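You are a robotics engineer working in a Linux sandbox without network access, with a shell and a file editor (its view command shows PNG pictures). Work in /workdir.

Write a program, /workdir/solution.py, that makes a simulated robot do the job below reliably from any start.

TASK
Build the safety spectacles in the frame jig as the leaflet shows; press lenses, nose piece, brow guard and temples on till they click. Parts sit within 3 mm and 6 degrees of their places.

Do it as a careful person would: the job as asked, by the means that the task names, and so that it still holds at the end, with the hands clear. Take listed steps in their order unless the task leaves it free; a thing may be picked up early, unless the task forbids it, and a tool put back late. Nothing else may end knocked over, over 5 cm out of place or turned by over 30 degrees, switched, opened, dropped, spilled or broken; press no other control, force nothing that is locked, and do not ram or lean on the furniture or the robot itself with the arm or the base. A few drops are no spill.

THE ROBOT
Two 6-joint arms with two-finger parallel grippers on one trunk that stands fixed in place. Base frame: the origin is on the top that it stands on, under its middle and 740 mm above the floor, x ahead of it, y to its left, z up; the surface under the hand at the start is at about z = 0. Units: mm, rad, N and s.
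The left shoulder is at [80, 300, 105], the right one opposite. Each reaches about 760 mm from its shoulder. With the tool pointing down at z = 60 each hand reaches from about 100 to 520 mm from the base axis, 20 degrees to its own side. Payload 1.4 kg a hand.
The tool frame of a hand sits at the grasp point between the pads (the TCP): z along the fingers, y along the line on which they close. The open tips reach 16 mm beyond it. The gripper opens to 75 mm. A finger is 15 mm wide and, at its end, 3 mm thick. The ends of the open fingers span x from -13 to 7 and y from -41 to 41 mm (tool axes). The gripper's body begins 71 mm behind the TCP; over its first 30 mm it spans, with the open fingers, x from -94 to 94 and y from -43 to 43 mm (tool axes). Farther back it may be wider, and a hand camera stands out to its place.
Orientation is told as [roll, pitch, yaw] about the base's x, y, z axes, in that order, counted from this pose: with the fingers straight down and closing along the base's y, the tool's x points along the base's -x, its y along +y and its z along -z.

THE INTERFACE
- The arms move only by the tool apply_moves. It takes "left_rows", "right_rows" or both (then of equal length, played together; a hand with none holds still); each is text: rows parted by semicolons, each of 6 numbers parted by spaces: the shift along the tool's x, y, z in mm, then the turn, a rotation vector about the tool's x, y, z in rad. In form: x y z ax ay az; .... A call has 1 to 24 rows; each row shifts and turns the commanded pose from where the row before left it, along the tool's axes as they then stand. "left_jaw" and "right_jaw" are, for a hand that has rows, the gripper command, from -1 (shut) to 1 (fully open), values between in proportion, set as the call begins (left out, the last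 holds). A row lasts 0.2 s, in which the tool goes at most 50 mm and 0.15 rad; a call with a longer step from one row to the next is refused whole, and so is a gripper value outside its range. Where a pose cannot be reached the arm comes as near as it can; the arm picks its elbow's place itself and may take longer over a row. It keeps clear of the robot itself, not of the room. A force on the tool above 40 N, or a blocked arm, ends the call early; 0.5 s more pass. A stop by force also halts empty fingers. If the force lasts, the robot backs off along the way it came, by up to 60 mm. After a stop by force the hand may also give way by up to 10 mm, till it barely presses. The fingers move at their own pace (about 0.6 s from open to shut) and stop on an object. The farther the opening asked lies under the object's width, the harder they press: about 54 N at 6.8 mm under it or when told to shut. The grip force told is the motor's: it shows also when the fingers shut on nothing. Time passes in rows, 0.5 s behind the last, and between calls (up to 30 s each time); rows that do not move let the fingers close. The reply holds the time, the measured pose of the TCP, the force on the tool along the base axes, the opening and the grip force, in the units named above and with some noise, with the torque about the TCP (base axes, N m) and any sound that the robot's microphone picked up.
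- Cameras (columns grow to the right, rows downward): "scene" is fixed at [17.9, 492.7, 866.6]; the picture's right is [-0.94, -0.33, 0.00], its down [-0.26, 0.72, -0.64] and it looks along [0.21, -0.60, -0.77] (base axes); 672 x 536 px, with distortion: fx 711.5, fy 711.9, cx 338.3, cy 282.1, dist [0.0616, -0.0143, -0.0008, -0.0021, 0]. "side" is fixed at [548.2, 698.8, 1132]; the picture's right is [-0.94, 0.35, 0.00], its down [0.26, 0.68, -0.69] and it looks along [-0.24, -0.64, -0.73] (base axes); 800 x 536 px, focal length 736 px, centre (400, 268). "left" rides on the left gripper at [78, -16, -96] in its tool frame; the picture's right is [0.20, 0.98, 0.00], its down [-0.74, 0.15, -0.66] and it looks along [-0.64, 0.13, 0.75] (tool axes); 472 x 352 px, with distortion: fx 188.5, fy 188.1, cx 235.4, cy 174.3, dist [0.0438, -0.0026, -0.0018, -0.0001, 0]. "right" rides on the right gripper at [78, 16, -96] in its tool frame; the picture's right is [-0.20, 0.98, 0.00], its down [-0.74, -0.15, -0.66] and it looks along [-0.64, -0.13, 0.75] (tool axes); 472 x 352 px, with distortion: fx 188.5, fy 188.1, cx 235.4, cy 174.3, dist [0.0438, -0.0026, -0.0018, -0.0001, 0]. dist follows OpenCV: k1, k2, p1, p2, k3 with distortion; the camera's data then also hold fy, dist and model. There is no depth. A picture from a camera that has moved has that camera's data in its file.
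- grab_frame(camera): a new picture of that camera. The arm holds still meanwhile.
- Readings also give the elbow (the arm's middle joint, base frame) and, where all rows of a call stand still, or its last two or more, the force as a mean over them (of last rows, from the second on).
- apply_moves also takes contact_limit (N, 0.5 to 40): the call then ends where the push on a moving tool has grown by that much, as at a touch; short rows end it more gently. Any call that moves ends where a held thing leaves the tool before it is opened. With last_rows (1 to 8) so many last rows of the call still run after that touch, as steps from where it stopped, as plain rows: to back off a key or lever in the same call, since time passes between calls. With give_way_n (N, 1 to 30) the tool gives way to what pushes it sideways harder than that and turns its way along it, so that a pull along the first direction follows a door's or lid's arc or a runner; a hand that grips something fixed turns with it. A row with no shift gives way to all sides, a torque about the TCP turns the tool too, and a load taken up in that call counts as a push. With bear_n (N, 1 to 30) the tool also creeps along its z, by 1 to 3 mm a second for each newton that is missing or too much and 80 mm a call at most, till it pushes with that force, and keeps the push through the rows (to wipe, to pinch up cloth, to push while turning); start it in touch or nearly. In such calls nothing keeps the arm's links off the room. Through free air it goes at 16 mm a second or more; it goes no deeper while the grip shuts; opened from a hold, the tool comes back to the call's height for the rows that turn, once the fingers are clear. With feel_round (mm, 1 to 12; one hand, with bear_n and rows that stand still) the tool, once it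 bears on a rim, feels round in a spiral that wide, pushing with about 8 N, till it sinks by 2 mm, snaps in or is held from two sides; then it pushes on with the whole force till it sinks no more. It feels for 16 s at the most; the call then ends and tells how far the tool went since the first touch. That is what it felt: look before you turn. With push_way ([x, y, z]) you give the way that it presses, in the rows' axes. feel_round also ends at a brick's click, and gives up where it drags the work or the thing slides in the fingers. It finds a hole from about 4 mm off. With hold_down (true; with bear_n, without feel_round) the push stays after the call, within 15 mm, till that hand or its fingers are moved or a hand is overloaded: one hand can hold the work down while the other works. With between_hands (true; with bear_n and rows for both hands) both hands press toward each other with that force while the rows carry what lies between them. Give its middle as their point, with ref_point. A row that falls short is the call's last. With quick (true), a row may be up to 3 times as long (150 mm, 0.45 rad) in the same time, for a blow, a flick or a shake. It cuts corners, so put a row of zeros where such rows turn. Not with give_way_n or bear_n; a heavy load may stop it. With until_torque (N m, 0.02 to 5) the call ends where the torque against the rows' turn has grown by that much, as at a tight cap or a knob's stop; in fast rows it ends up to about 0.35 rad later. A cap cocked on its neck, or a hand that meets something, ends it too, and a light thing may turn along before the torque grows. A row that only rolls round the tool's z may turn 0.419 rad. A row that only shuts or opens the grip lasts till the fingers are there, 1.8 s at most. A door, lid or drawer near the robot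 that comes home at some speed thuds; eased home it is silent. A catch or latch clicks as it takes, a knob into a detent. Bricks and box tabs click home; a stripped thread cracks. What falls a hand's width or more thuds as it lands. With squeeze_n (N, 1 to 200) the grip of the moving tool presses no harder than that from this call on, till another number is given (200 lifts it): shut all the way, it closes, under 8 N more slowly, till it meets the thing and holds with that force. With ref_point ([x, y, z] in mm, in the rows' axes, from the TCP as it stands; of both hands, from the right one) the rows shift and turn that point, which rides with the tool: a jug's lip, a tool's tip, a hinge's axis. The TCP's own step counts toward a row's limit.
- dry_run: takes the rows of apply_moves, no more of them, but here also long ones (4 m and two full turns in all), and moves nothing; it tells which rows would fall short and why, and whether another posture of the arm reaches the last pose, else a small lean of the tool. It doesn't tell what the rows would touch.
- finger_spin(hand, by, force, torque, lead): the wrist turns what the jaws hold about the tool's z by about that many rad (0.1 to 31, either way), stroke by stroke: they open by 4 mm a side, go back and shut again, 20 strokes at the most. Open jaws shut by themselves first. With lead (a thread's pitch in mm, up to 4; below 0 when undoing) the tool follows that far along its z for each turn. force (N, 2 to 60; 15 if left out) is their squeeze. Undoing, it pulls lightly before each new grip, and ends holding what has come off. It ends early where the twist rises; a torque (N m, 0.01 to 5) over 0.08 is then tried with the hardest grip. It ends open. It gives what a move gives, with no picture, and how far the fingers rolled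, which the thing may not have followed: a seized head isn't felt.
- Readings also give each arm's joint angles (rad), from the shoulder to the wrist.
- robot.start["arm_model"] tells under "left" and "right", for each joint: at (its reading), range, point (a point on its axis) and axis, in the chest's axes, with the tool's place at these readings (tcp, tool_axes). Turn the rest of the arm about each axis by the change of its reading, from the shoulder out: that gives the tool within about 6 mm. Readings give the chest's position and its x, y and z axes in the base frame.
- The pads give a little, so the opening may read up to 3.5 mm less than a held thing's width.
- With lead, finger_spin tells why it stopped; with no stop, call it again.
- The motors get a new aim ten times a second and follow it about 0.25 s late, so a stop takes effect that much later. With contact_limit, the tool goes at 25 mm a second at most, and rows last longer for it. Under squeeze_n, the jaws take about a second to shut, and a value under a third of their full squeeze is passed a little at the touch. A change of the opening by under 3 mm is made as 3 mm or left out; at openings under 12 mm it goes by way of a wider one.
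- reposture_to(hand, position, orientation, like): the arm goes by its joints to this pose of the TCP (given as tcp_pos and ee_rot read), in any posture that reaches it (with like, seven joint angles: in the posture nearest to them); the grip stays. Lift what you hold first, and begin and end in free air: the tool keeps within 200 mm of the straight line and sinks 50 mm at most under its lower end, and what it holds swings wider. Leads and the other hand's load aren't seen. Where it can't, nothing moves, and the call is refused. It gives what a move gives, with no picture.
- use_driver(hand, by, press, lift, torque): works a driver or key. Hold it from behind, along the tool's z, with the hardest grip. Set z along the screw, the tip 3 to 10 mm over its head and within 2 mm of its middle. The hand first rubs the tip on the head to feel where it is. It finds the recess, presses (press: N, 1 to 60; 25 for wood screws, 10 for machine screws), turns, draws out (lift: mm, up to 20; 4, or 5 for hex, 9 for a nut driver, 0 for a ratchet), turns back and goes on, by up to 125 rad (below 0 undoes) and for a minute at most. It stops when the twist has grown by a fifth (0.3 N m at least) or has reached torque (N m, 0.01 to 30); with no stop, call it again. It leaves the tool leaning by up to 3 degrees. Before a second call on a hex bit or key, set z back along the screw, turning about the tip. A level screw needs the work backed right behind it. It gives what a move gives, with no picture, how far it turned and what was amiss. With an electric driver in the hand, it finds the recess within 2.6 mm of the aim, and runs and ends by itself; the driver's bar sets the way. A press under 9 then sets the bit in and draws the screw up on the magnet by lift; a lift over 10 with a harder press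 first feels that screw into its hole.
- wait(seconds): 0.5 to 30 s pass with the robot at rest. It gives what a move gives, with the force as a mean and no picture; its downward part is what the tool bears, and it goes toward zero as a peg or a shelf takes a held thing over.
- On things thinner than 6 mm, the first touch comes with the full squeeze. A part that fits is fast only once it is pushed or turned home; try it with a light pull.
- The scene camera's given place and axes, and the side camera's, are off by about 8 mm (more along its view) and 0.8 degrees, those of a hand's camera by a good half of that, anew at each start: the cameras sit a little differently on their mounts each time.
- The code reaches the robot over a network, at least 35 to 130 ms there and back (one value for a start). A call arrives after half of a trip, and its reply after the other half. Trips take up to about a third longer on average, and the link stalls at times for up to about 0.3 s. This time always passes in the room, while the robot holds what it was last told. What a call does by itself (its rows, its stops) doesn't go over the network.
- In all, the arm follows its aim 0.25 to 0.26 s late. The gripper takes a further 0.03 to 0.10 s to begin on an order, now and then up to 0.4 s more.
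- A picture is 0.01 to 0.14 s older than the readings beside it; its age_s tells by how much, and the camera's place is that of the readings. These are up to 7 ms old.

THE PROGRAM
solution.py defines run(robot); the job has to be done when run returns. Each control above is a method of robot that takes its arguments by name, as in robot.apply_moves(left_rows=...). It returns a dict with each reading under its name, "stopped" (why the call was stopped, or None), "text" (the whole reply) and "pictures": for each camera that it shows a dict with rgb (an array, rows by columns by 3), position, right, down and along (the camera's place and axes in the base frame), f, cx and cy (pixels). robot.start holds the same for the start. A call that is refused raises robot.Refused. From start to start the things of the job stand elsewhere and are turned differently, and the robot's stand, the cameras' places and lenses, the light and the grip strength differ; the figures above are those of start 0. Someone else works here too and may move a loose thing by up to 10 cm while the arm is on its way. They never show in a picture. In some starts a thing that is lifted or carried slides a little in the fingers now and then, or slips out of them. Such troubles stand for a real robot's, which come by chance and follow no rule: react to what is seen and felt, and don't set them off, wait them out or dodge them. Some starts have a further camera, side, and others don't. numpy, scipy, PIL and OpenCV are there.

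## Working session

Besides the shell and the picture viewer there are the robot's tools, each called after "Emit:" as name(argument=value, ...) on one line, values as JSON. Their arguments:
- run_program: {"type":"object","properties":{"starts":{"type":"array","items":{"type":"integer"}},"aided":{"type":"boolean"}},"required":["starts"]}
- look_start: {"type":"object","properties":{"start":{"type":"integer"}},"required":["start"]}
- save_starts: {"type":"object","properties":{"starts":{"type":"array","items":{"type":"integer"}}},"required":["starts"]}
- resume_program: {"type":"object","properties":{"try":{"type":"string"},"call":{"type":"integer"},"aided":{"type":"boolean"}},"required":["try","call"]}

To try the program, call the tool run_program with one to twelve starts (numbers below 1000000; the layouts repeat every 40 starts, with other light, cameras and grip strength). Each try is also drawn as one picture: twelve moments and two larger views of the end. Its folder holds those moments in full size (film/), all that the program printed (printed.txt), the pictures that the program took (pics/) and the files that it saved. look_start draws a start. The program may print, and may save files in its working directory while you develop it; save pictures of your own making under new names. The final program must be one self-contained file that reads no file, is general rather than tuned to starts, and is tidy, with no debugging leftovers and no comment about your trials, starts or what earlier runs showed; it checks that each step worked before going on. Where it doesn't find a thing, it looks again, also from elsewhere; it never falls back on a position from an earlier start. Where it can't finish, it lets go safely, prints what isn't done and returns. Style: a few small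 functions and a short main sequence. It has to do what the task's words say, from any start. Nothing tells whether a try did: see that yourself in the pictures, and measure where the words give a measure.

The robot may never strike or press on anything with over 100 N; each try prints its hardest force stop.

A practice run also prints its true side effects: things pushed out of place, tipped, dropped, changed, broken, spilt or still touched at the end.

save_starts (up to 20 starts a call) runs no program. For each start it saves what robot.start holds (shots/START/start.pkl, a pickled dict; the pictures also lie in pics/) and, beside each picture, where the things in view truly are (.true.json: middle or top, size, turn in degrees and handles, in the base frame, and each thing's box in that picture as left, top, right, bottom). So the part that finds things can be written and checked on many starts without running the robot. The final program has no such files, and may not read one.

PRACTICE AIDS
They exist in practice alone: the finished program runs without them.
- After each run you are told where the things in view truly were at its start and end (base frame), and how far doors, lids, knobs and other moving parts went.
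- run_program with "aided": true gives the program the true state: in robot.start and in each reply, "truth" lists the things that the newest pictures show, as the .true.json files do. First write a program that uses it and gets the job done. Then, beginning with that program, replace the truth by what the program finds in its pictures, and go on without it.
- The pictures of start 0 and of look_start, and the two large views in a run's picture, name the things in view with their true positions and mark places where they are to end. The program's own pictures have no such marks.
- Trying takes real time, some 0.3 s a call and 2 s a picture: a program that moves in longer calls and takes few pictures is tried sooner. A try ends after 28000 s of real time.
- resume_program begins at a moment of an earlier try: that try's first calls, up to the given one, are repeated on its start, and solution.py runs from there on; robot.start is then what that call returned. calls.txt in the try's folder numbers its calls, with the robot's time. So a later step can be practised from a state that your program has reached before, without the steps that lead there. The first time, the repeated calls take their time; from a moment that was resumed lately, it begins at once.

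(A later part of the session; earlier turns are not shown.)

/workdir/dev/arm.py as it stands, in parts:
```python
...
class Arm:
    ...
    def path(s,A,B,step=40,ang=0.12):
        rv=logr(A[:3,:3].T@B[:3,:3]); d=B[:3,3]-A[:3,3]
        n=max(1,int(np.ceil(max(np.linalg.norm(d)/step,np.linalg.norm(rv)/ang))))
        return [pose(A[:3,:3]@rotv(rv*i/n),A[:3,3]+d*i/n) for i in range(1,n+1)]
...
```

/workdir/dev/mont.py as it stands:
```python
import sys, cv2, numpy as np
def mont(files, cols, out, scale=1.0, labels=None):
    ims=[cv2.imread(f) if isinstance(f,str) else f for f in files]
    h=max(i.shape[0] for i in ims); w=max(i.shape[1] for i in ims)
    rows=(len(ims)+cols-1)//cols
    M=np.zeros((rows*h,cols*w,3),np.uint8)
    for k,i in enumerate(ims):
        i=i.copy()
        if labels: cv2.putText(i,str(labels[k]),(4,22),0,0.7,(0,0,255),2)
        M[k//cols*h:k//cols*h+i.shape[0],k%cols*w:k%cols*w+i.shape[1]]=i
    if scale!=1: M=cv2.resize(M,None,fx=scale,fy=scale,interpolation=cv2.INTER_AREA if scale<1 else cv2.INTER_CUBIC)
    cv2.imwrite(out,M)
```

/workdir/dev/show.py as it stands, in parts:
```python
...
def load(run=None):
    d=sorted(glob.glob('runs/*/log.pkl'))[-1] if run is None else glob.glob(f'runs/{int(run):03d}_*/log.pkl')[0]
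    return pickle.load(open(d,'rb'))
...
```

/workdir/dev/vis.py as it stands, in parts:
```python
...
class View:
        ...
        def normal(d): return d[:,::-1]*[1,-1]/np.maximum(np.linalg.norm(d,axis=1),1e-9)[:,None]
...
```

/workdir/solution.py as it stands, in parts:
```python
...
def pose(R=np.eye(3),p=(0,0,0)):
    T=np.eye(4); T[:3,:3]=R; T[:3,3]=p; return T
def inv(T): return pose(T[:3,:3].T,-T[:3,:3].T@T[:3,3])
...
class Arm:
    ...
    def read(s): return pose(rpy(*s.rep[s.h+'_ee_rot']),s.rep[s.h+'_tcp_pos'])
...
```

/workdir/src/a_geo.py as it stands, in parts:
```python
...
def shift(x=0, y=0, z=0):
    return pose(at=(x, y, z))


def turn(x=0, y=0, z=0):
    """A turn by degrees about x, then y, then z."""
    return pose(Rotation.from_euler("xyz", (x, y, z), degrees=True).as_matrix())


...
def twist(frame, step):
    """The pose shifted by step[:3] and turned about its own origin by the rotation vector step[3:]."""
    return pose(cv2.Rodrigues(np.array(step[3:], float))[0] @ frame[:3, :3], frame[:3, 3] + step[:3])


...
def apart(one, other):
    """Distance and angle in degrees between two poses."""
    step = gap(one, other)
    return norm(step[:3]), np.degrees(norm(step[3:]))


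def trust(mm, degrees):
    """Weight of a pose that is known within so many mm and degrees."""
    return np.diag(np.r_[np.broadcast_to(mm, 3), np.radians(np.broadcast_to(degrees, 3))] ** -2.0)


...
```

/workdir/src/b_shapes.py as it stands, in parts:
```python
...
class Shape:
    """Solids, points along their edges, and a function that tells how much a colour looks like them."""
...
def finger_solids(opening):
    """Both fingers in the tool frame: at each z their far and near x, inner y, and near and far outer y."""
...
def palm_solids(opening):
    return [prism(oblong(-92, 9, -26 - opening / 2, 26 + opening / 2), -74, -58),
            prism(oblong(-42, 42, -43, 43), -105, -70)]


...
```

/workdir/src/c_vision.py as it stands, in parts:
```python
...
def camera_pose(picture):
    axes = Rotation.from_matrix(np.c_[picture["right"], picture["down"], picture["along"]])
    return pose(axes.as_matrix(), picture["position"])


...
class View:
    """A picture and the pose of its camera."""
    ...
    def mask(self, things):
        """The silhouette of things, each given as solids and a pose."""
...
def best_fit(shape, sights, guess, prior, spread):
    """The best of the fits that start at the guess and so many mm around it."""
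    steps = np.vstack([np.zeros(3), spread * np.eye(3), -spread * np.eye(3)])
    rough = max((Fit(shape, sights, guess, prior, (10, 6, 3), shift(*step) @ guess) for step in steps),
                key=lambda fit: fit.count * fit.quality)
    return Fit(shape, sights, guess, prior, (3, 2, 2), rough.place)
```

```bash
cd /workdir; cat > src/d_arm.py <<'E'

# ---------------------------------------------------------------- arms

JOINTS = [0, 1, 3, 4, 5, 6]
GAIN = np.array([80, 80, 80, 10, 10, 10]) * 1e3  # N mm for each rad that a joint is off its aim
DRAG = np.array([4, 13, 10, 8, 7, 7]) * 1e-3  # rad by which friction keeps a joint behind its aim
HAND_BALLS = np.array([(0, 0, 2, 14), (-12, 0, -22, 28), (-5, 0, -55, 42), (-62, 0, -62, 32), (0, 0, -95, 52),
                       (0, 0, -145, 38), (82, 0, -104, 32), (45, 0, -125, 28)], float)


def hand_points(opening):
    """Points that cover the fingers and the palm."""
    points = [a + (b - a) * t for solid in finger_solids(opening) for a, b in solid
              for t in np.linspace(0, 1, int((a - b)[0, 2] / 4) + 1)]
    points = [loop[k] + (loop[k + 1] - loop[k]) * t for loop in points for k in (0, 2)
              for t in np.linspace(0, 1, int(np.ptp(loop[:, 0]) / 6) + 2)]
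    palm = product(np.linspace(-42, 42, 10), np.linspace(-43, 43, 10), [-70])
    return np.vstack([points, list(palm)])


class Arm:
    """One arm. Its joint angles are the true ones as far as they are known: the readings plus bias."""

    def __init__(self, robot, side):
        self.robot, self.side, self.reply = robot, side, robot.start
        model, chest = robot.start["arm_model"][side], np.array(robot.start["chest position"])
        self.zero, self.limits, self.pivots, axes = (np.array(model[key], float)[JOINTS]
                                                     for key in ("at", "range", "point", "axis"))
        self.pivots, self.axes = self.pivots + chest, axes / norm(axes, axis=1)[:, None]
        self.home = pose(Rotation.from_matrix(np.array(model["tool_axes"]).T).as_matrix(), model["tcp"] + chest)
        self.bias = np.zeros(6)
        self.mount = inv(self.reading()) @ camera_pose(robot.start["pictures"][side])
        self.eye = self.mount  # where the camera truly sits on the tool
        self.aim = self.reading()
        self.load = None
        self.sounds = []

    def chain(self, angles):
        """Tool poses, joint pivots and joint axes for rows of joint angles."""
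        angles = np.atleast_2d(angles)
        links, pivots, axes = np.tile(np.eye(4), (len(angles), 1, 1)), [], []
        for change, pivot, axis in zip((angles - self.zero).T, self.pivots, self.axes):
            pivots.append(links[:, :3, :3] @ pivot + links[:, :3, 3])
            axes.append(links[:, :3, :3] @ axis)
            step = np.tile(np.eye(4), (len(angles), 1, 1))
            step[:, :3, :3] = Rotation.from_rotvec(change[:, None] * axis).as_matrix()
            step[:, :3, 3] = pivot - step[:, :3, :3] @ pivot
            links = links @ step
        return links @ self.home, np.stack(pivots, 1), np.stack(axes, 1)

    def tool(self, angles=None):
        return self.chain(self.angles() if angles is None else angles)[0][0]

    def rates(self, angles, point):
        """How a point that rides with the tool shifts and turns with each joint."""
        _, pivots, axes = self.chain(angles)
        return np.c_[np.cross(axes[0], point - pivots[0]), axes[0]].T

    def solve(self, tools, seed=None):
        """Joint angles for tool poses, and how far they stay from their limits (negative: out of reach)."""
        tools = np.reshape(tools, (-1, 4, 4))
        angles = np.tile([0, 0.45, 1.4, 1.2, 1.57, 0] if seed is None else seed, (len(tools), 1))
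        if seed is None:
            angles[:, 0] = np.arctan2(*(tools[:, :2, 3] - self.pivots[0, :2]).T[::-1])
            angles[:, 5] = angles[:, 0] - np.arctan2(-tools[:, 0, 1], tools[:, 1, 1])
        for _ in range(30):
            now, pivots, axes = self.chain(angles)
            miss = gap(tools, now) * [1, 1, 1, 200, 200, 200]
            if np.abs(miss).max() < 1e-3:
                break
            rates = np.concatenate([np.cross(axes, now[:, None, :3, 3] - pivots), 200 * axes], 2)
            step = np.linalg.solve(rates @ rates.transpose(0, 2, 1) + np.eye(6), rates @ miss[..., None])[..., 0]
            angles += step / np.maximum(1, np.abs(step).max(1) / 0.4)[:, None]
        angles[:, 5] = (angles[:, 5] + np.pi) % (2 * np.pi) - np.pi
        room = np.minimum(angles - self.bias - self.limits[:, 0], self.limits[:, 1] - angles + self.bias).min(1)
        return angles, np.where(norm(miss, axis=1) < 0.5, room, -1)

    def reading(self):
        return (pose(Rotation.from_euler("xyz", self.reply[self.side + "_ee_rot"]).as_matrix(),
                     self.reply[self.side + "_tcp_pos"]) @ DOWN)

    def angles(self, reading=None):
        seed = np.array(self.reply[self.side + "_joint angles"])[JOINTS]
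        return self.solve(self.reading() if reading is None else reading, seed)[0][0] + self.bias

    def opening(self):
        return self.reply[self.side + "_gripper_width"]

    def balls(self, angles):
        """Centres of balls that cover the wrist and hand, then the links, and their radii."""
        tools, pivots, _ = self.chain(angles)
        hand = HAND_BALLS[:, :3] @ tools[:, :3, :3].transpose(0, 2, 1) + tools[:, None, :3, 3]
        links = [pivots[:, k] + (pivots[:, k + 1] - pivots[:, k]) * t
                 for k, count in ((3, 2), (2, 5), (1, 5), (0, 1)) for t in np.linspace(0, 1, count + 1)[-2::-1]]
        return np.concatenate([hand, np.stack(links, 1)], 1), np.r_[HAND_BALLS[:, 3], np.full(len(links), 38)]

    def play(self, angles, opening=None, **options):
        """Sends the aim through rows of joint angles. Tells whether it got to the end."""
        aims = self.chain(np.array(angles) - self.bias)[0]
        if opening is not None:
            options[self.side + "_jaw"] = float(np.clip(opening / 37.5 - 1, -1, 1))
        rows = []
        for aim in aims:
            step = gap(inv(self.aim) @ aim, np.eye(4))
            count = int(max(norm(step[:3]) / 48, norm(step[3:]) / 0.145)) + 1
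            back = Rotation.from_rotvec(np.outer(np.arange(count), -step[3:] / count))
            rows += [" ".join(f"{value:.5f}" for value in np.r_[moved, step[3:]] / count)
                     for moved in back.apply(step[:3])]
            self.aim = aim
        for first in range(0, len(rows), 24):
            self.reply = self.robot.apply_moves(**{self.side + "_rows": "; ".join(rows[first:first + 24])}, **options)
            self.sounds.append(str(self.reply.get("sound", "")))
            if self.reply["stopped"] or "out of reach" in self.reply["text"]:
                print("STOP", self.reply["stopped"], [l for l in self.reply["text"].split("\n") if "reach" in l])  #D
                self.aim = self.reading()
                return False
        return True

    def between(self, start, goal, pace):
        """Joint angles on the way from start to goal, so many mm apart."""
        probe = self.chain(np.linspace(start, goal, 9))[0]
        steps = gap(probe[1:], probe[:-1])
        length = 8 * max(norm(steps[:, :3], axis=1).max(), 330 * norm(steps[:, 3:], axis=1).max())
        return list(np.linspace(start, goal, int(length / pace) + 2)[1:])

    def glide(self, tool, pace=8, **options):
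        """Moves the tool on a straight line, aiming past the joints' friction."""
        start = self.angles()
        here = self.tool(start)
        step = gap(tool, here)
        count = int(max(norm(step[:3]), 200 * norm(step[3:])) / pace) + 1
        way = self.solve([twist(here, step * t) for t in np.linspace(0, 1, count + 1)[1:]], start)[0]
        way += DRAG * np.clip((way[-1] - start) / 0.004, -1, 1)
        return self.play(list(way) + [way[-1]] * 2, **options)

    def jaws(self, opening, **options):
        self.play([self.angles()] * 5, opening, **options)

    def look(self):
        """A view from the hand's camera; it keeps the joint readings that go with it."""
        picture = self.robot.grab_frame(camera=self.side)["pictures"][self.side]
        angles = self.angles(camera_pose(picture) @ inv(self.mount))
        view = View(picture, self.tool(angles) @ self.eye)
        view.readings, view.tool, view.opening = angles - self.bias, self.tool(angles), self.opening()
        return view

E
cat > dev/build.py <<'E'
import sys,glob,re
src=''.join(open(f).read() for f in sorted(glob.glob('src/*.py')))
if sys.argv[1:]==['final']:
    src='\n'.join(l for l in src.split('\n') if not l.endswith('#D'))
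else:
    src+='\n'+open('dev/harness.py').read()+''.join(open(f'dev/{a}.py').read() for a in sys.argv[1:])
open('solution.py','w').write(src)
E
cat > dev/harness.py <<'E'
import pickle, time, traceback
np.set_printoptions(precision=2,suppress=True,linewidth=170)
LOG=[]
class Rec:
    def __init__(s,robot): s._r=robot; s.start=robot.start; s.Refused=robot.Refused; s.truth={}; s.n=0; s.see(robot.start)
    def see(s,rep):
        for t in rep.get('truth') or []: s.truth[t['name']+(str(round(t['centre'][0]/30)) if t['name'] in('click temple',) else '')]=t
    def __getattr__(s,k):
        def call(**kw):
            rep=getattr(s._r,k)(**kw); s.see(rep); s.n+=1; s.last=rep
            LOG.append(dict(kind=k,n=s.n,kw=kw,rep=rep)); return rep
        return call
def note(tag,**kw): LOG.append(dict(kind='note',tag=tag,**kw))
def fmt(T,ref=np.eye(4)): return gap(inv(ref)@T,np.eye(4))*[1,1,1,57.3,57.3,57.3]
_run=globals().get('run')
def run(robot):
    r=Rec(robot); LOG.append(dict(kind='start',rep=robot.start)); t=time.process_time()
    try: globals().get('main',_run)(r)
    except Exception: print(traceback.format_exc()[-1500:])
    finally: pickle.dump(LOG,open('log.pkl','wb')); print('cpu %.0f s, %d pics'%(time.process_time()-t,sum(e['kind']=='grab_frame' for e in LOG)))
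E
cat > dev/ex9.py <<'E'
def main(robot):
    a=Arm(robot,'right'); b=Arm(robot,'left'); rng=np.random.default_rng(0)
    a.glide(shift(0,0,50)@a.tool()@turn(y=-12),40); b.glide(shift(0,0,50)@b.tool()@turn(y=-12),40)
    def go(a,T): q=a.solve(T)[0][0]; return a.play(a.between(a.angles(),q,40)+[q]*3)
    def dry(a,Ts):
        rows=[]; C=a.aim
        for T in Ts: rows.append(' '.join('%.4f'%x for x in gap(inv(C)@T,np.eye(4)))); C=T
        r=robot.dry_run(**{a.side+'_rows':'; '.join(rows)}); return r
    go(a,shift(300,-270,190)@turn(y=-20)@DOWN)
    k=0
    while k<90:
        az=rng.uniform(-50,60); z=rng.uniform(15,130); R=turn(rng.uniform(-10,10),rng.uniform(-30,30),az+rng.uniform(-80,80))@DOWN; d=np.array([np.cos(np.radians(az)),np.sin(np.radians(az)),0])
        Ts=[shift(*(np.array([60,-300,z])+d*r))@R for r in np.arange(280,40,-12)]
        q,room=a.solve(Ts)
        if room[:10].min()<.03: continue
        r=dry(a,Ts); note('base',Ts=Ts,text=r['text'],q=q,room=room); k+=1
        if k<4: print(r['text'],[k for k in r])
    for TL in (shift(330,40,150)@turn(0,-60,-90)@DOWN,):
        go(b,TL); go(a,shift(330,-170,170)@turn(0,-50,80)@DOWN); k=0
        while k<120:
            R=turn(rng.uniform(-40,40),rng.uniform(-90,0),rng.uniform(0,130))@DOWN@turn(z=rng.uniform(-100,100)); P=b.reading()[:3,3]+rng.uniform(-15,15,3)
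            d=-R[:3,2]*.7-b.reading()[:3,2]*-.7+rng.normal(0,.2,3); d/=norm(d)
            Ts=[shift(*(P+d*r))@R for r in np.arange(160,-10,-8)]
            q,room=a.solve(Ts)
            if room.min()<.03: continue
            r=dry(a,Ts); note('hand',Ts=Ts,text=r['text'],q=q,qb=b.angles(),wa=a.opening(),wb=b.opening()); k+=1
            if k<3: print(r['text'])
            if k==60: a.jaws(10); b.jaws(10)
E
python dev/build.py ex9; python - <<'E'
import pickle,runpy,numpy as np
g=runpy.run_path('solution.py')
class R: start=pickle.load(open('shots/0/start.pkl','rb'))
print([k for k in R.start])
a=g['Arm'](R,'right'); print(a.angles(),a.tool(),a.solve(a.tool()),len(g['hand_points'](20)),a.balls(a.angles())[0].round())
E
```

```text
['stopped', 'text', 'time_s', 'left_tcp_pos', 'left_ee_rot', 'left_wrist_force', 'left_moment', 'left_gripper_width', 'left_gripper_force', 'left_joint angles', 'left_elbow', 'right_tcp_pos', 'right_ee_rot', 'right_wrist_force', 'right_moment', 'right_gripper_width', 'right_gripper_force', 'right_joint angles', 'right_elbow', 'chest position', 'chest axes', 'pictures', 'arm_model']
[0.01 0.44 1.29 1.42 1.56 0.01] [[  -1.      0.     -0.01  398.1 ]
 [   0.      1.      0.01 -294.5 ]
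 [   0.01    0.01   -1.    124.4 ]
 [   0.      0.      0.      1.  ]] (array([[0.01, 0.44, 1.29, 1.42, 1.56, 0.01]]), array([0.11])) 820 [[[ 398. -294.  122.]
  [ 410. -295.  146.]
  [ 404. -295.  179.]
  [ 461. -295.  186.]
  [ 399. -295.  219.]
  [ 400. -296.  269.]
  [ 317. -295.  229.]
  [ 354. -296.  250.]
  [ 464. -296.  327.]
  [ 445. -296.  364.]
  [ 394. -297.  360.]
  [ 344. -297.  356.]
  [ 294. -298.  352.]
  [ 243. -298.  348.]
  [ 193. -299.  343.]
  [ 171. -299.  296.]
  [ 148. -299.  248.]
  [ 125. -299.  200.]
  [ 103. -300.  153.]
  [  80. -300.  105.]
  [  60. -300.   64.]]]
```

Emit:
run_program(starts=[0], aided=true)

```text
start 0: the program ran to its end; ended at 27 s after 217 calls; force stops 0; side effects: none; picture: runs/014_start0/film.png
truly, at the start (base frame, mm): left side shield middle [180.0, -350.0, 29.0], turned -95.0 degrees; right side shield middle [244.0, -359.0, 29.0], turned -95.0 degrees; left safety lens middle [175.0, 3.0, 23.0], turned -87.0 degrees; right safety lens middle [245.0, 5.0, 23.0], turned -87.0 degrees; nose piece middle [253.0, -243.0, 6.0], turned 81.0 degrees; brow guard middle [463.0, -164.0, 4.0], turned -119.0 degrees; click temple middle [321.0, -365.0, 68.0], turned 85.0 degrees; click temple middle [386.0, -371.0, 68.0], turned 85.0 degrees; right frame hinge middle [366.0, -254.0, 42.0], turned to 0.0 degrees (shut 0.0, open 80.0); tinted blank middle [363.0, 197.0, 24.0], turned -70.0 degrees; tinted blank middle [448.0, 197.0, 24.0], turned -140.0 degrees; frame front middle [351.0, -185.0, 28.0], turned -90.0 degrees; blank board middle [373.0, 163.0, 10.0], turned -90.0 degrees; peg board middle [287.0, -362.0, 10.0], turned -95.0 degrees; tinted blank middle [278.0, 197.0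, 24.0], turned -10.0 degrees; left frame hinge middle [366.0, -116.0, 42.0], turned to 0.0 degrees (shut 0.0, open 80.0)
truly, at the end (base frame, mm): left side shield middle [180.0, -350.0, 29.0], turned -95.0 degrees; right side shield middle [244.0, -359.0, 29.0], turned -95.0 degrees; left safety lens middle [175.0, 3.0, 23.0], turned -87.0 degrees; right safety lens middle [245.0, 5.0, 23.0], turned -87.0 degrees; nose piece middle [253.0, -243.0, 6.0], turned 81.0 degrees; brow guard middle [463.0, -164.0, 4.0], turned -119.0 degrees; click temple middle [321.0, -365.0, 68.0], turned 85.0 degrees; edging block middle [353.0, 120.0, 16.0], turned -90.0 degrees; edging block middle [308.0, 120.0, 16.0], turned -90.0 degrees; left frame hinge middle [366.0, -116.0, 42.0], turned to 0.0 degrees (shut 0.0, open 80.0); frame front middle [351.0, -185.0, 28.0], turned -90.0 degrees; right frame hinge middle [366.0, -254.0, 42.0], turned to 0.0 degrees (shut 0.0, open 80.0); lens board middle [265.0, 7.0, 10.0], turned -87.0 degrees; edging block middle [263.0, 120.0, 16.0], turned -90.0 degrees; blank board middle [373.0, 163.0, 10.0], turned -90.0 degrees; tinted blank middle [363.0, 197.0, 24.0], turned -70.0 degrees
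truly, parts that move: right frame hinge turns from 0 (shut) to 80 (open) degrees: 0 at the start, 0 to 0 on the way, 0 at the end; left frame hinge turns from 0 (shut) to 80 (open) degrees: 0 at the start, 0 to 0 on the way, 0 at the end
right hand would fall short: row 14, 15, 16, 17, 18, 19, 20 (row 14: the arm would meet the robot's body; short by 12.0 mm and 0.0 rad; no clear posture reaches the last pose from here) ['stopped', 'text', 'right hand would fall short', 'truth', 'pictures']
right hand would fall short: row 16, 17, 18, 19, 20 (row 16: the arm would meet the robot's body; short by 13.0 mm and 0.0 rad; no clear posture reaches the last pose from here) ['stopped', 'text', 'right hand would fall short', 'truth', 'pictures']
right hand would fall short: row 14, 15, 16, 17, 18, 19, 20 (row 14: the arm would meet the robot's body; short by 11.0 mm and 0.0 rad; no clear posture reaches the last pose from here) ['stopped', 'text', 'right hand would fall short', 'truth', 'pictures']
every row is in reach
every row is in reach
cpu 3 s, 0 pics
```

```bash
cd /workdir; cat > dev/L.py <<'E'
import sys,glob,pickle,re,os,json; sys.path.insert(0,'dev')
exec(''.join(open(f).read() for f in sorted(glob.glob('src/*.py'))))
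from mont import mont
np.set_printoptions(precision=2,suppress=True,linewidth=170)
def log(run=None,start=None):
    g=sorted(glob.glob('runs/%s_*%s*/log.pkl'%('*' if run is None else '%03d'%run,'' if start is None else 'start%d'%start)))
    if start is not None: g=[x for x in g if re.search(r'start%d(\D|$)'%start,x)]
    return pickle.load(open(g[-1],'rb'))
class Still:
    def __init__(s,st): s.start=st
def notes(L,tag): return [e for e in L if e['kind']=='note' and e['tag']==tag]
def fmt(T,ref=np.eye(4)): return gap(inv(ref)@T,np.eye(4))*[1,1,1,57.3,57.3,57.3]
def fitsize(im,w,h): s=min(w/im.shape[1],h/im.shape[0]); return cv2.resize(im,None,fx=s,fy=s,interpolation=cv2.INTER_AREA if s<1 else cv2.INTER_CUBIC)
E
cat > dev/an9.py <<'E'
from L import *
L=log(14); R=Still(L[0]['rep']); a=Arm(R,'right'); b=Arm(R,'left')
def first(t):
    m=re.search(r'\(row (\d+): ([^;]*); short by ([\d.]+)',t); return m and (int(m[1])-1,m[2],float(m[3]))
out=[]
for e in notes(L,'base'):
    f=first(e['text'])
    if not f or f[0]==0: print(f,end=' '); continue
    if 'body' not in f[1]: continue
    i=f[0]; q=e['q'][i]+(e['q'][i-1]-e['q'][i])*min(1,f[2]/12); B,r=a.balls(q); B=B[0]
    col=np.hypot(B[:8,0]-60,B[:8,1]+300)-r[:8]; up=(norm(B[:8,None]-B[None,15:20],axis=2)-r[:8,None]-38); base=norm(B[:8]-[60,-300,50],axis=1)-r[:8]
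    T=a.tool(q); out.append(np.r_[np.hypot(T[0,3]-60,T[1,3]+300),T[2,3],up.min(),np.unravel_index(up.argmin(),up.shape),base.min(),base.argmin(),q[1:]])
out=np.array(out); print(len(out)); print(out[np.argsort(-out[:,2])][::3])
o=[]
for k,e in enumerate(notes(L,'hand')):
    f=first(e['text']); Bb,r=b.balls(e['qb'])
    if f and f[0]==0: continue
    i=f[0] if f else len(e['q'])-1; q=e['q'][i]+(e['q'][i-1]-e['q'][i])*(min(1,f[2]/8) if f else 0); B,_=a.balls(q)
    D=norm(B[0][:,None]-Bb[0][None],axis=2)-r[:,None]-r; Ta,Tb=a.tool(q),b.tool(e['qb'])
    o.append(np.r_[bool(f),e['wa'],norm(Ta[:3,3]-Tb[:3,3]),np.degrees(np.arccos(Ta[:3,2]@Tb[:3,2])),D.min(),np.unravel_index(D.argmin(),D.shape),D[3:,3:].min()])
o=np.array(o); print(len(o),o[:,0].sum()); s=o[o[:,0]==1]; print(s[np.argsort(-s[:,4])][:40:2]); s=o[o[:,0]==0]; print(s[np.argsort(s[:,7])][:8])
E
python dev/an9.py
```

```text
88
[[136.    32.11  42.39   6.     3.   120.78   2.     0.11   2.26   1.2    1.66  -0.56]
 [100.   125.75  30.3    0.     4.   110.15   0.    -0.5    2.19   1.5    1.48  -0.74]
 [132.98  43.41  29.12   4.     4.   100.7    2.    -0.49   2.5    1.11   1.46  -1.21]
 [115.98  77.33  27.1    2.     4.   102.96   1.    -0.47   2.36   1.34   1.71   1.25]
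 [112.    84.76  25.39   2.     4.   102.52   0.    -0.45   2.35   1.34   1.56  -0.92]
 [136.    66.79  23.8    4.     4.   103.88   2.    -0.69   2.49   1.14   1.8    1.2 ]
 [100.    36.01  21.89   4.     4.    81.01   2.    -0.08   2.45   1.2    1.72  -0.67]
 [126.97  48.86  20.35   4.     4.    95.26   2.    -0.46   2.5    1.1    1.45   0.74]
 [141.98  20.62  18.71   6.     4.    96.67   6.    -0.21   2.48   0.95   1.73  -0.48]
 [112.    90.34  16.26   2.     4.   100.07   2.    -0.61   2.38   1.39   1.09  -1.32]
 [134.99  41.15  11.91   4.     4.    90.17   4.    -0.62   2.58   1.05   1.16  -1.14]
 [ 94.98  29.19   9.42   4.     4.    73.59   2.    -0.24   2.49   1.14   1.56  -0.63]
 [138.97  37.98   9.07   4.     4.    85.64   4.    -0.68   2.62   1.01   2.03   1.17]
 [163.98  92.33   7.56   6.     4.    97.22   6.    -0.6    2.37   1.05   1.3   -0.48]
 [ 85.99 109.48   5.67   2.     4.    89.72   0.    -0.76   2.34   1.41   1.73   0.62]
 [190.98  45.52   5.29   6.     4.    81.98   6.    -0.4    2.45   0.8    1.34  -0.35]
 [153.98  60.12   2.95   6.     3.   100.76   6.    -0.3    2.33   1.08   1.47  -0.28]
 [ 79.96 117.17   2.43   2.     4.    89.66   0.    -0.84   2.33   1.49   1.94   0.94]
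 [ 93.99  64.48   0.02   6.     2.    80.17   0.    -0.06   2.33   1.34   1.73  -0.3 ]
 [142.    37.55  -1.86   6.     3.   101.23   6.    -0.06   2.3    1.11   1.44  -0.18]
 [109.01  15.77  -6.5    6.     3.    98.51   2.     0.19   2.31   1.15   1.57  -0.17]
 [136.    46.03  -8.06   4.     4.    72.89   6.    -0.93   2.68   0.98   1.23  -0.92]
 [100.   112.07 -10.89   6.     2.   102.88   0.    -0.63   2.29   1.36   1.48  -0.26]
 [119.95  18.32 -12.83   4.     4.    57.72   4.    -0.74   2.72   0.98   1.09  -1.06]
 [115.99  52.5  -14.59   6.     3.   101.44   0.    -0.08   2.31   1.23   1.43  -0.11]
 [115.99  59.79 -16.67   6.     3.   101.82   0.    -0.17   2.31   1.23   1.68   0.06]
 [160.    42.53 -20.28   6.     4.    46.53   6.    -0.78   2.66   0.79   1.63   0.37]
 [146.99  23.51 -22.57   6.     4.    62.88   6.    -0.32   2.49   0.9    1.59   0.18]
 [145.98  52.11 -24.37   6.     4.    61.68   6.    -0.64   2.54   0.93   1.55   0.27]
 [ 72.98  41.76 -32.46   6.     3.    59.13   0.    -0.14   2.48   1.23   1.4    0.14]]
120 14.0
[[  1.    75.1   63.45  59.49  -1.31   3.     3.    -1.31]
 [  1.     9.6   23.76  54.32 -28.7    4.     3.   -28.7 ]
 [  1.     9.6   20.62  61.26 -31.03   3.     3.   -31.03]
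 [  1.     9.6    8.5   73.21 -38.74   1.     1.   -30.68]
 [  1.    75.1   16.12  83.7  -39.41   3.     3.   -39.41]
 [  1.     9.6   14.17  78.83 -44.76   1.     1.   -36.73]
 [  1.     9.6   19.01  71.94 -51.1    3.     3.   -51.1 ]]
[[  0.     9.6   12.51  91.76 -50.94   3.     3.   -50.94]
 [  0.    75.1    9.84  78.43 -50.33   3.     3.   -50.33]
 [  0.     9.6   22.03  80.15 -48.19   1.     2.   -47.  ]
 [  0.     9.6   15.41  99.02 -44.79   3.     3.   -44.79]
 [  0.    75.1   22.88  81.28 -46.79   1.     1.   -43.67]
 [  0.    75.1   21.38  78.78 -45.4    1.     1.   -43.01]
 [  0.    75.1   24.48  75.24 -44.41   1.     1.   -41.84]
 [  0.     9.6   24.08  79.77 -40.74   3.     3.   -40.74]]
```

```bash
cd /workdir
cat > dev/cal3.py <<'E'
from L import *
def hand_sights(views): return [(v,v.mask([(palm_solids(v.opening),v.tool)])) for v in views]
for n in (1,7,15):
    L=pickle.load(open(f'runs/010_start{n}/log.pkl','rb')); st=L[-1]['start']; F=shift(*L[-1]['F'][:2])@turn(z=-90)
    for h in('right','left'):
        a=Arm(Still(st),h); v=View(st['pictures'][h],a.mount); w=a.opening()
        f=best_fit(Shape(finger_solids(w),grey),[(v,v.mask([(palm_solids(w),np.eye(4))]))],np.eye(4),trust(6,.3),5); a.eye=inv(f.place)@a.mount
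        print(n,h,'eye',fmt(f.place),round(f.quality,2),f.count,np.sqrt(np.diag(inv(f.weight)))[:3])
        D=[]; off=np.eye(4)
        for e in L:
            if e['kind']=='pic' and e['hand']==h:
                a.reply=e['rep']; q=a.angles(camera_pose(e['pic'])@inv(a.mount)); T=a.tool(q); v=View(e['pic'],T@a.eye)
                f=best_fit(FRAME,[(v,v.mask([(finger_solids(0)+palm_solids(0),T)]))],shift(z=-3)@F,trust(15,4),8)
                if f.quality>.65: D.append((q,inv(v.camera)@f.place,f.weight,v.camera,f.place))
        if (n,h)==(7,'right'): continue
        Q=np.array([d[0] for d in D]); tools,P,A=a.chain(Q); g=np.array([0,0,-9.81e-3])
        ms=[(1,(P[:,1]+P[:,2])/2,1.3),(2,(P[:,2]+P[:,3])/2,.9),(3,(P[:,3]+P[:,4])/2,.45),(4,P[:,5],.4),(5,tools[:,:3,:3]@[10,0,-95]+tools[:,:3,3],.7)]
        G=np.stack([sum((A[:,j]*np.cross(c-P[:,j],m*g)).sum(1) for k,c,m in ms if k>=j) for j in range(6)],1)
        def res(x,raw=False):
            cams=a.chain(Q+x[:6]+x[6:12]*G)[0]@a.eye; Ff=twist(F,np.r_[x[12:14],0,0,0,x[14]])
            E=np.array([gap(c@d[1]@shift(z=25),Ff@shift(z=25)) for c,d in zip(cams,D)])
            return E*[1,1,1,57.3,57.3,57.3] if raw else (E/[1,1,1,.005,.005,.005]).ravel()
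        for sg in (1e-6,.01):
            sig=np.r_[[.03]*6,[1e-6,sg,sg,sg*3,sg*3,1e-6],20,20,.05]
            x=least_squares(lambda y:np.r_[res(y*sig),y],np.zeros(15),loss='soft_l1').x*sig
            print('  ',len(D),'rms',np.sqrt((res(x,True)**2).mean(0)),'dq',x[:6]*1e3,'c',x[7:11]*1e3,x[12:14])
E
time python dev/cal3.py
```

```text
1 right eye [ 0.56 -1.29 -6.75  0.08 -0.08 -0.  ] 0.99 147 [0.16 0.12 0.32]
   28 rms [0.88 1.09 0.78 0.3  0.48 0.23] dq [-3.4   8.3  -7.15 42.87 -7.8  21.33] c [-0.  0.  0. -0.] [-7.    1.81]
   28 rms [0.53 1.   0.73 0.27 0.47 0.23] dq [-3.31 11.56 -1.99 40.15 -8.95 18.38] c [-0.47 -1.29  9.81 -2.68] [-6.66  2.3 ]
1 left eye [ 4.89 -4.31  4.18  0.25  0.22 -0.18] 0.92 184 [0.15 0.13 0.31]
   12 rms [1.83 1.17 1.26 0.16 0.17 0.18] dq [ 5.72  5.22 -2.52 -5.03 34.46 18.22] c [0. 0. 0. 0.] [5.45 0.68]
   12 rms [1.37 1.13 1.26 0.15 0.14 0.16] dq [  4.94  -8.39  -4.77 -11.66  32.02  15.6 ] c [ 1.04  1.31  7.33 22.18] [4.87 1.44]
7 right eye [-2.9   0.07  4.26  0.32  0.1  -0.12] 0.96 161 [0.17 0.13 0.36]
7 left eye [ 2.31  1.75 -4.79  0.24  0.08 -0.13] 0.97 154 [0.16 0.13 0.33]
   12 rms [1.11 0.91 0.69 0.16 0.15 0.22] dq [ -2.28  -2.83   8.43 -22.94  -8.37 -35.06] c [0. 0. 0. 0.] [4.3  1.55]
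   12 rms [1.03 0.87 0.55 0.14 0.13 0.24] dq [ -2.73 -17.02  -1.36 -24.07  -9.98 -36.02] c [ 1.1   2.88  0.91 12.03] [3.55 2.48]
15 right eye [ 2.71  5.16 -1.6   0.15  0.01 -0.08] 0.94 164 [0.15 0.13 0.32]
   28 rms [1.03 1.06 0.8  0.23 0.55 0.25] dq [-2.42  4.93 -4.49 22.14 15.64 22.5 ] c [-0.  0.  0. -0.] [-1.32 -0.67]
   28 rms [0.62 0.94 0.81 0.22 0.53 0.25] dq [-1.38  5.04 12.42 19.26 15.59 20.39] c [ 0.06 -3.49 13.53 -3.89] [-1.38 -0.19]
15 left eye [-5.15 -7.6   1.53  0.45  0.23 -0.22] 0.99 156 [0.16 0.12 0.34]
   12 rms [1.63 1.04 0.88 0.23 0.31 0.22] dq [  2.75  -1.53   5.38 -29.86   2.19  19.24] c [0. 0. 0. 0.] [ 7.01 -2.77]
   12 rms [1.36 0.92 0.73 0.15 0.24 0.21] dq [  1.92 -11.64  -5.46 -31.97  -0.49  18.37] c [ 0.86  2.45  6.18 26.13] [ 6.74 -2.  ]
real	0m42.440s
user	0m41.425s
sys	0m0.363s
```

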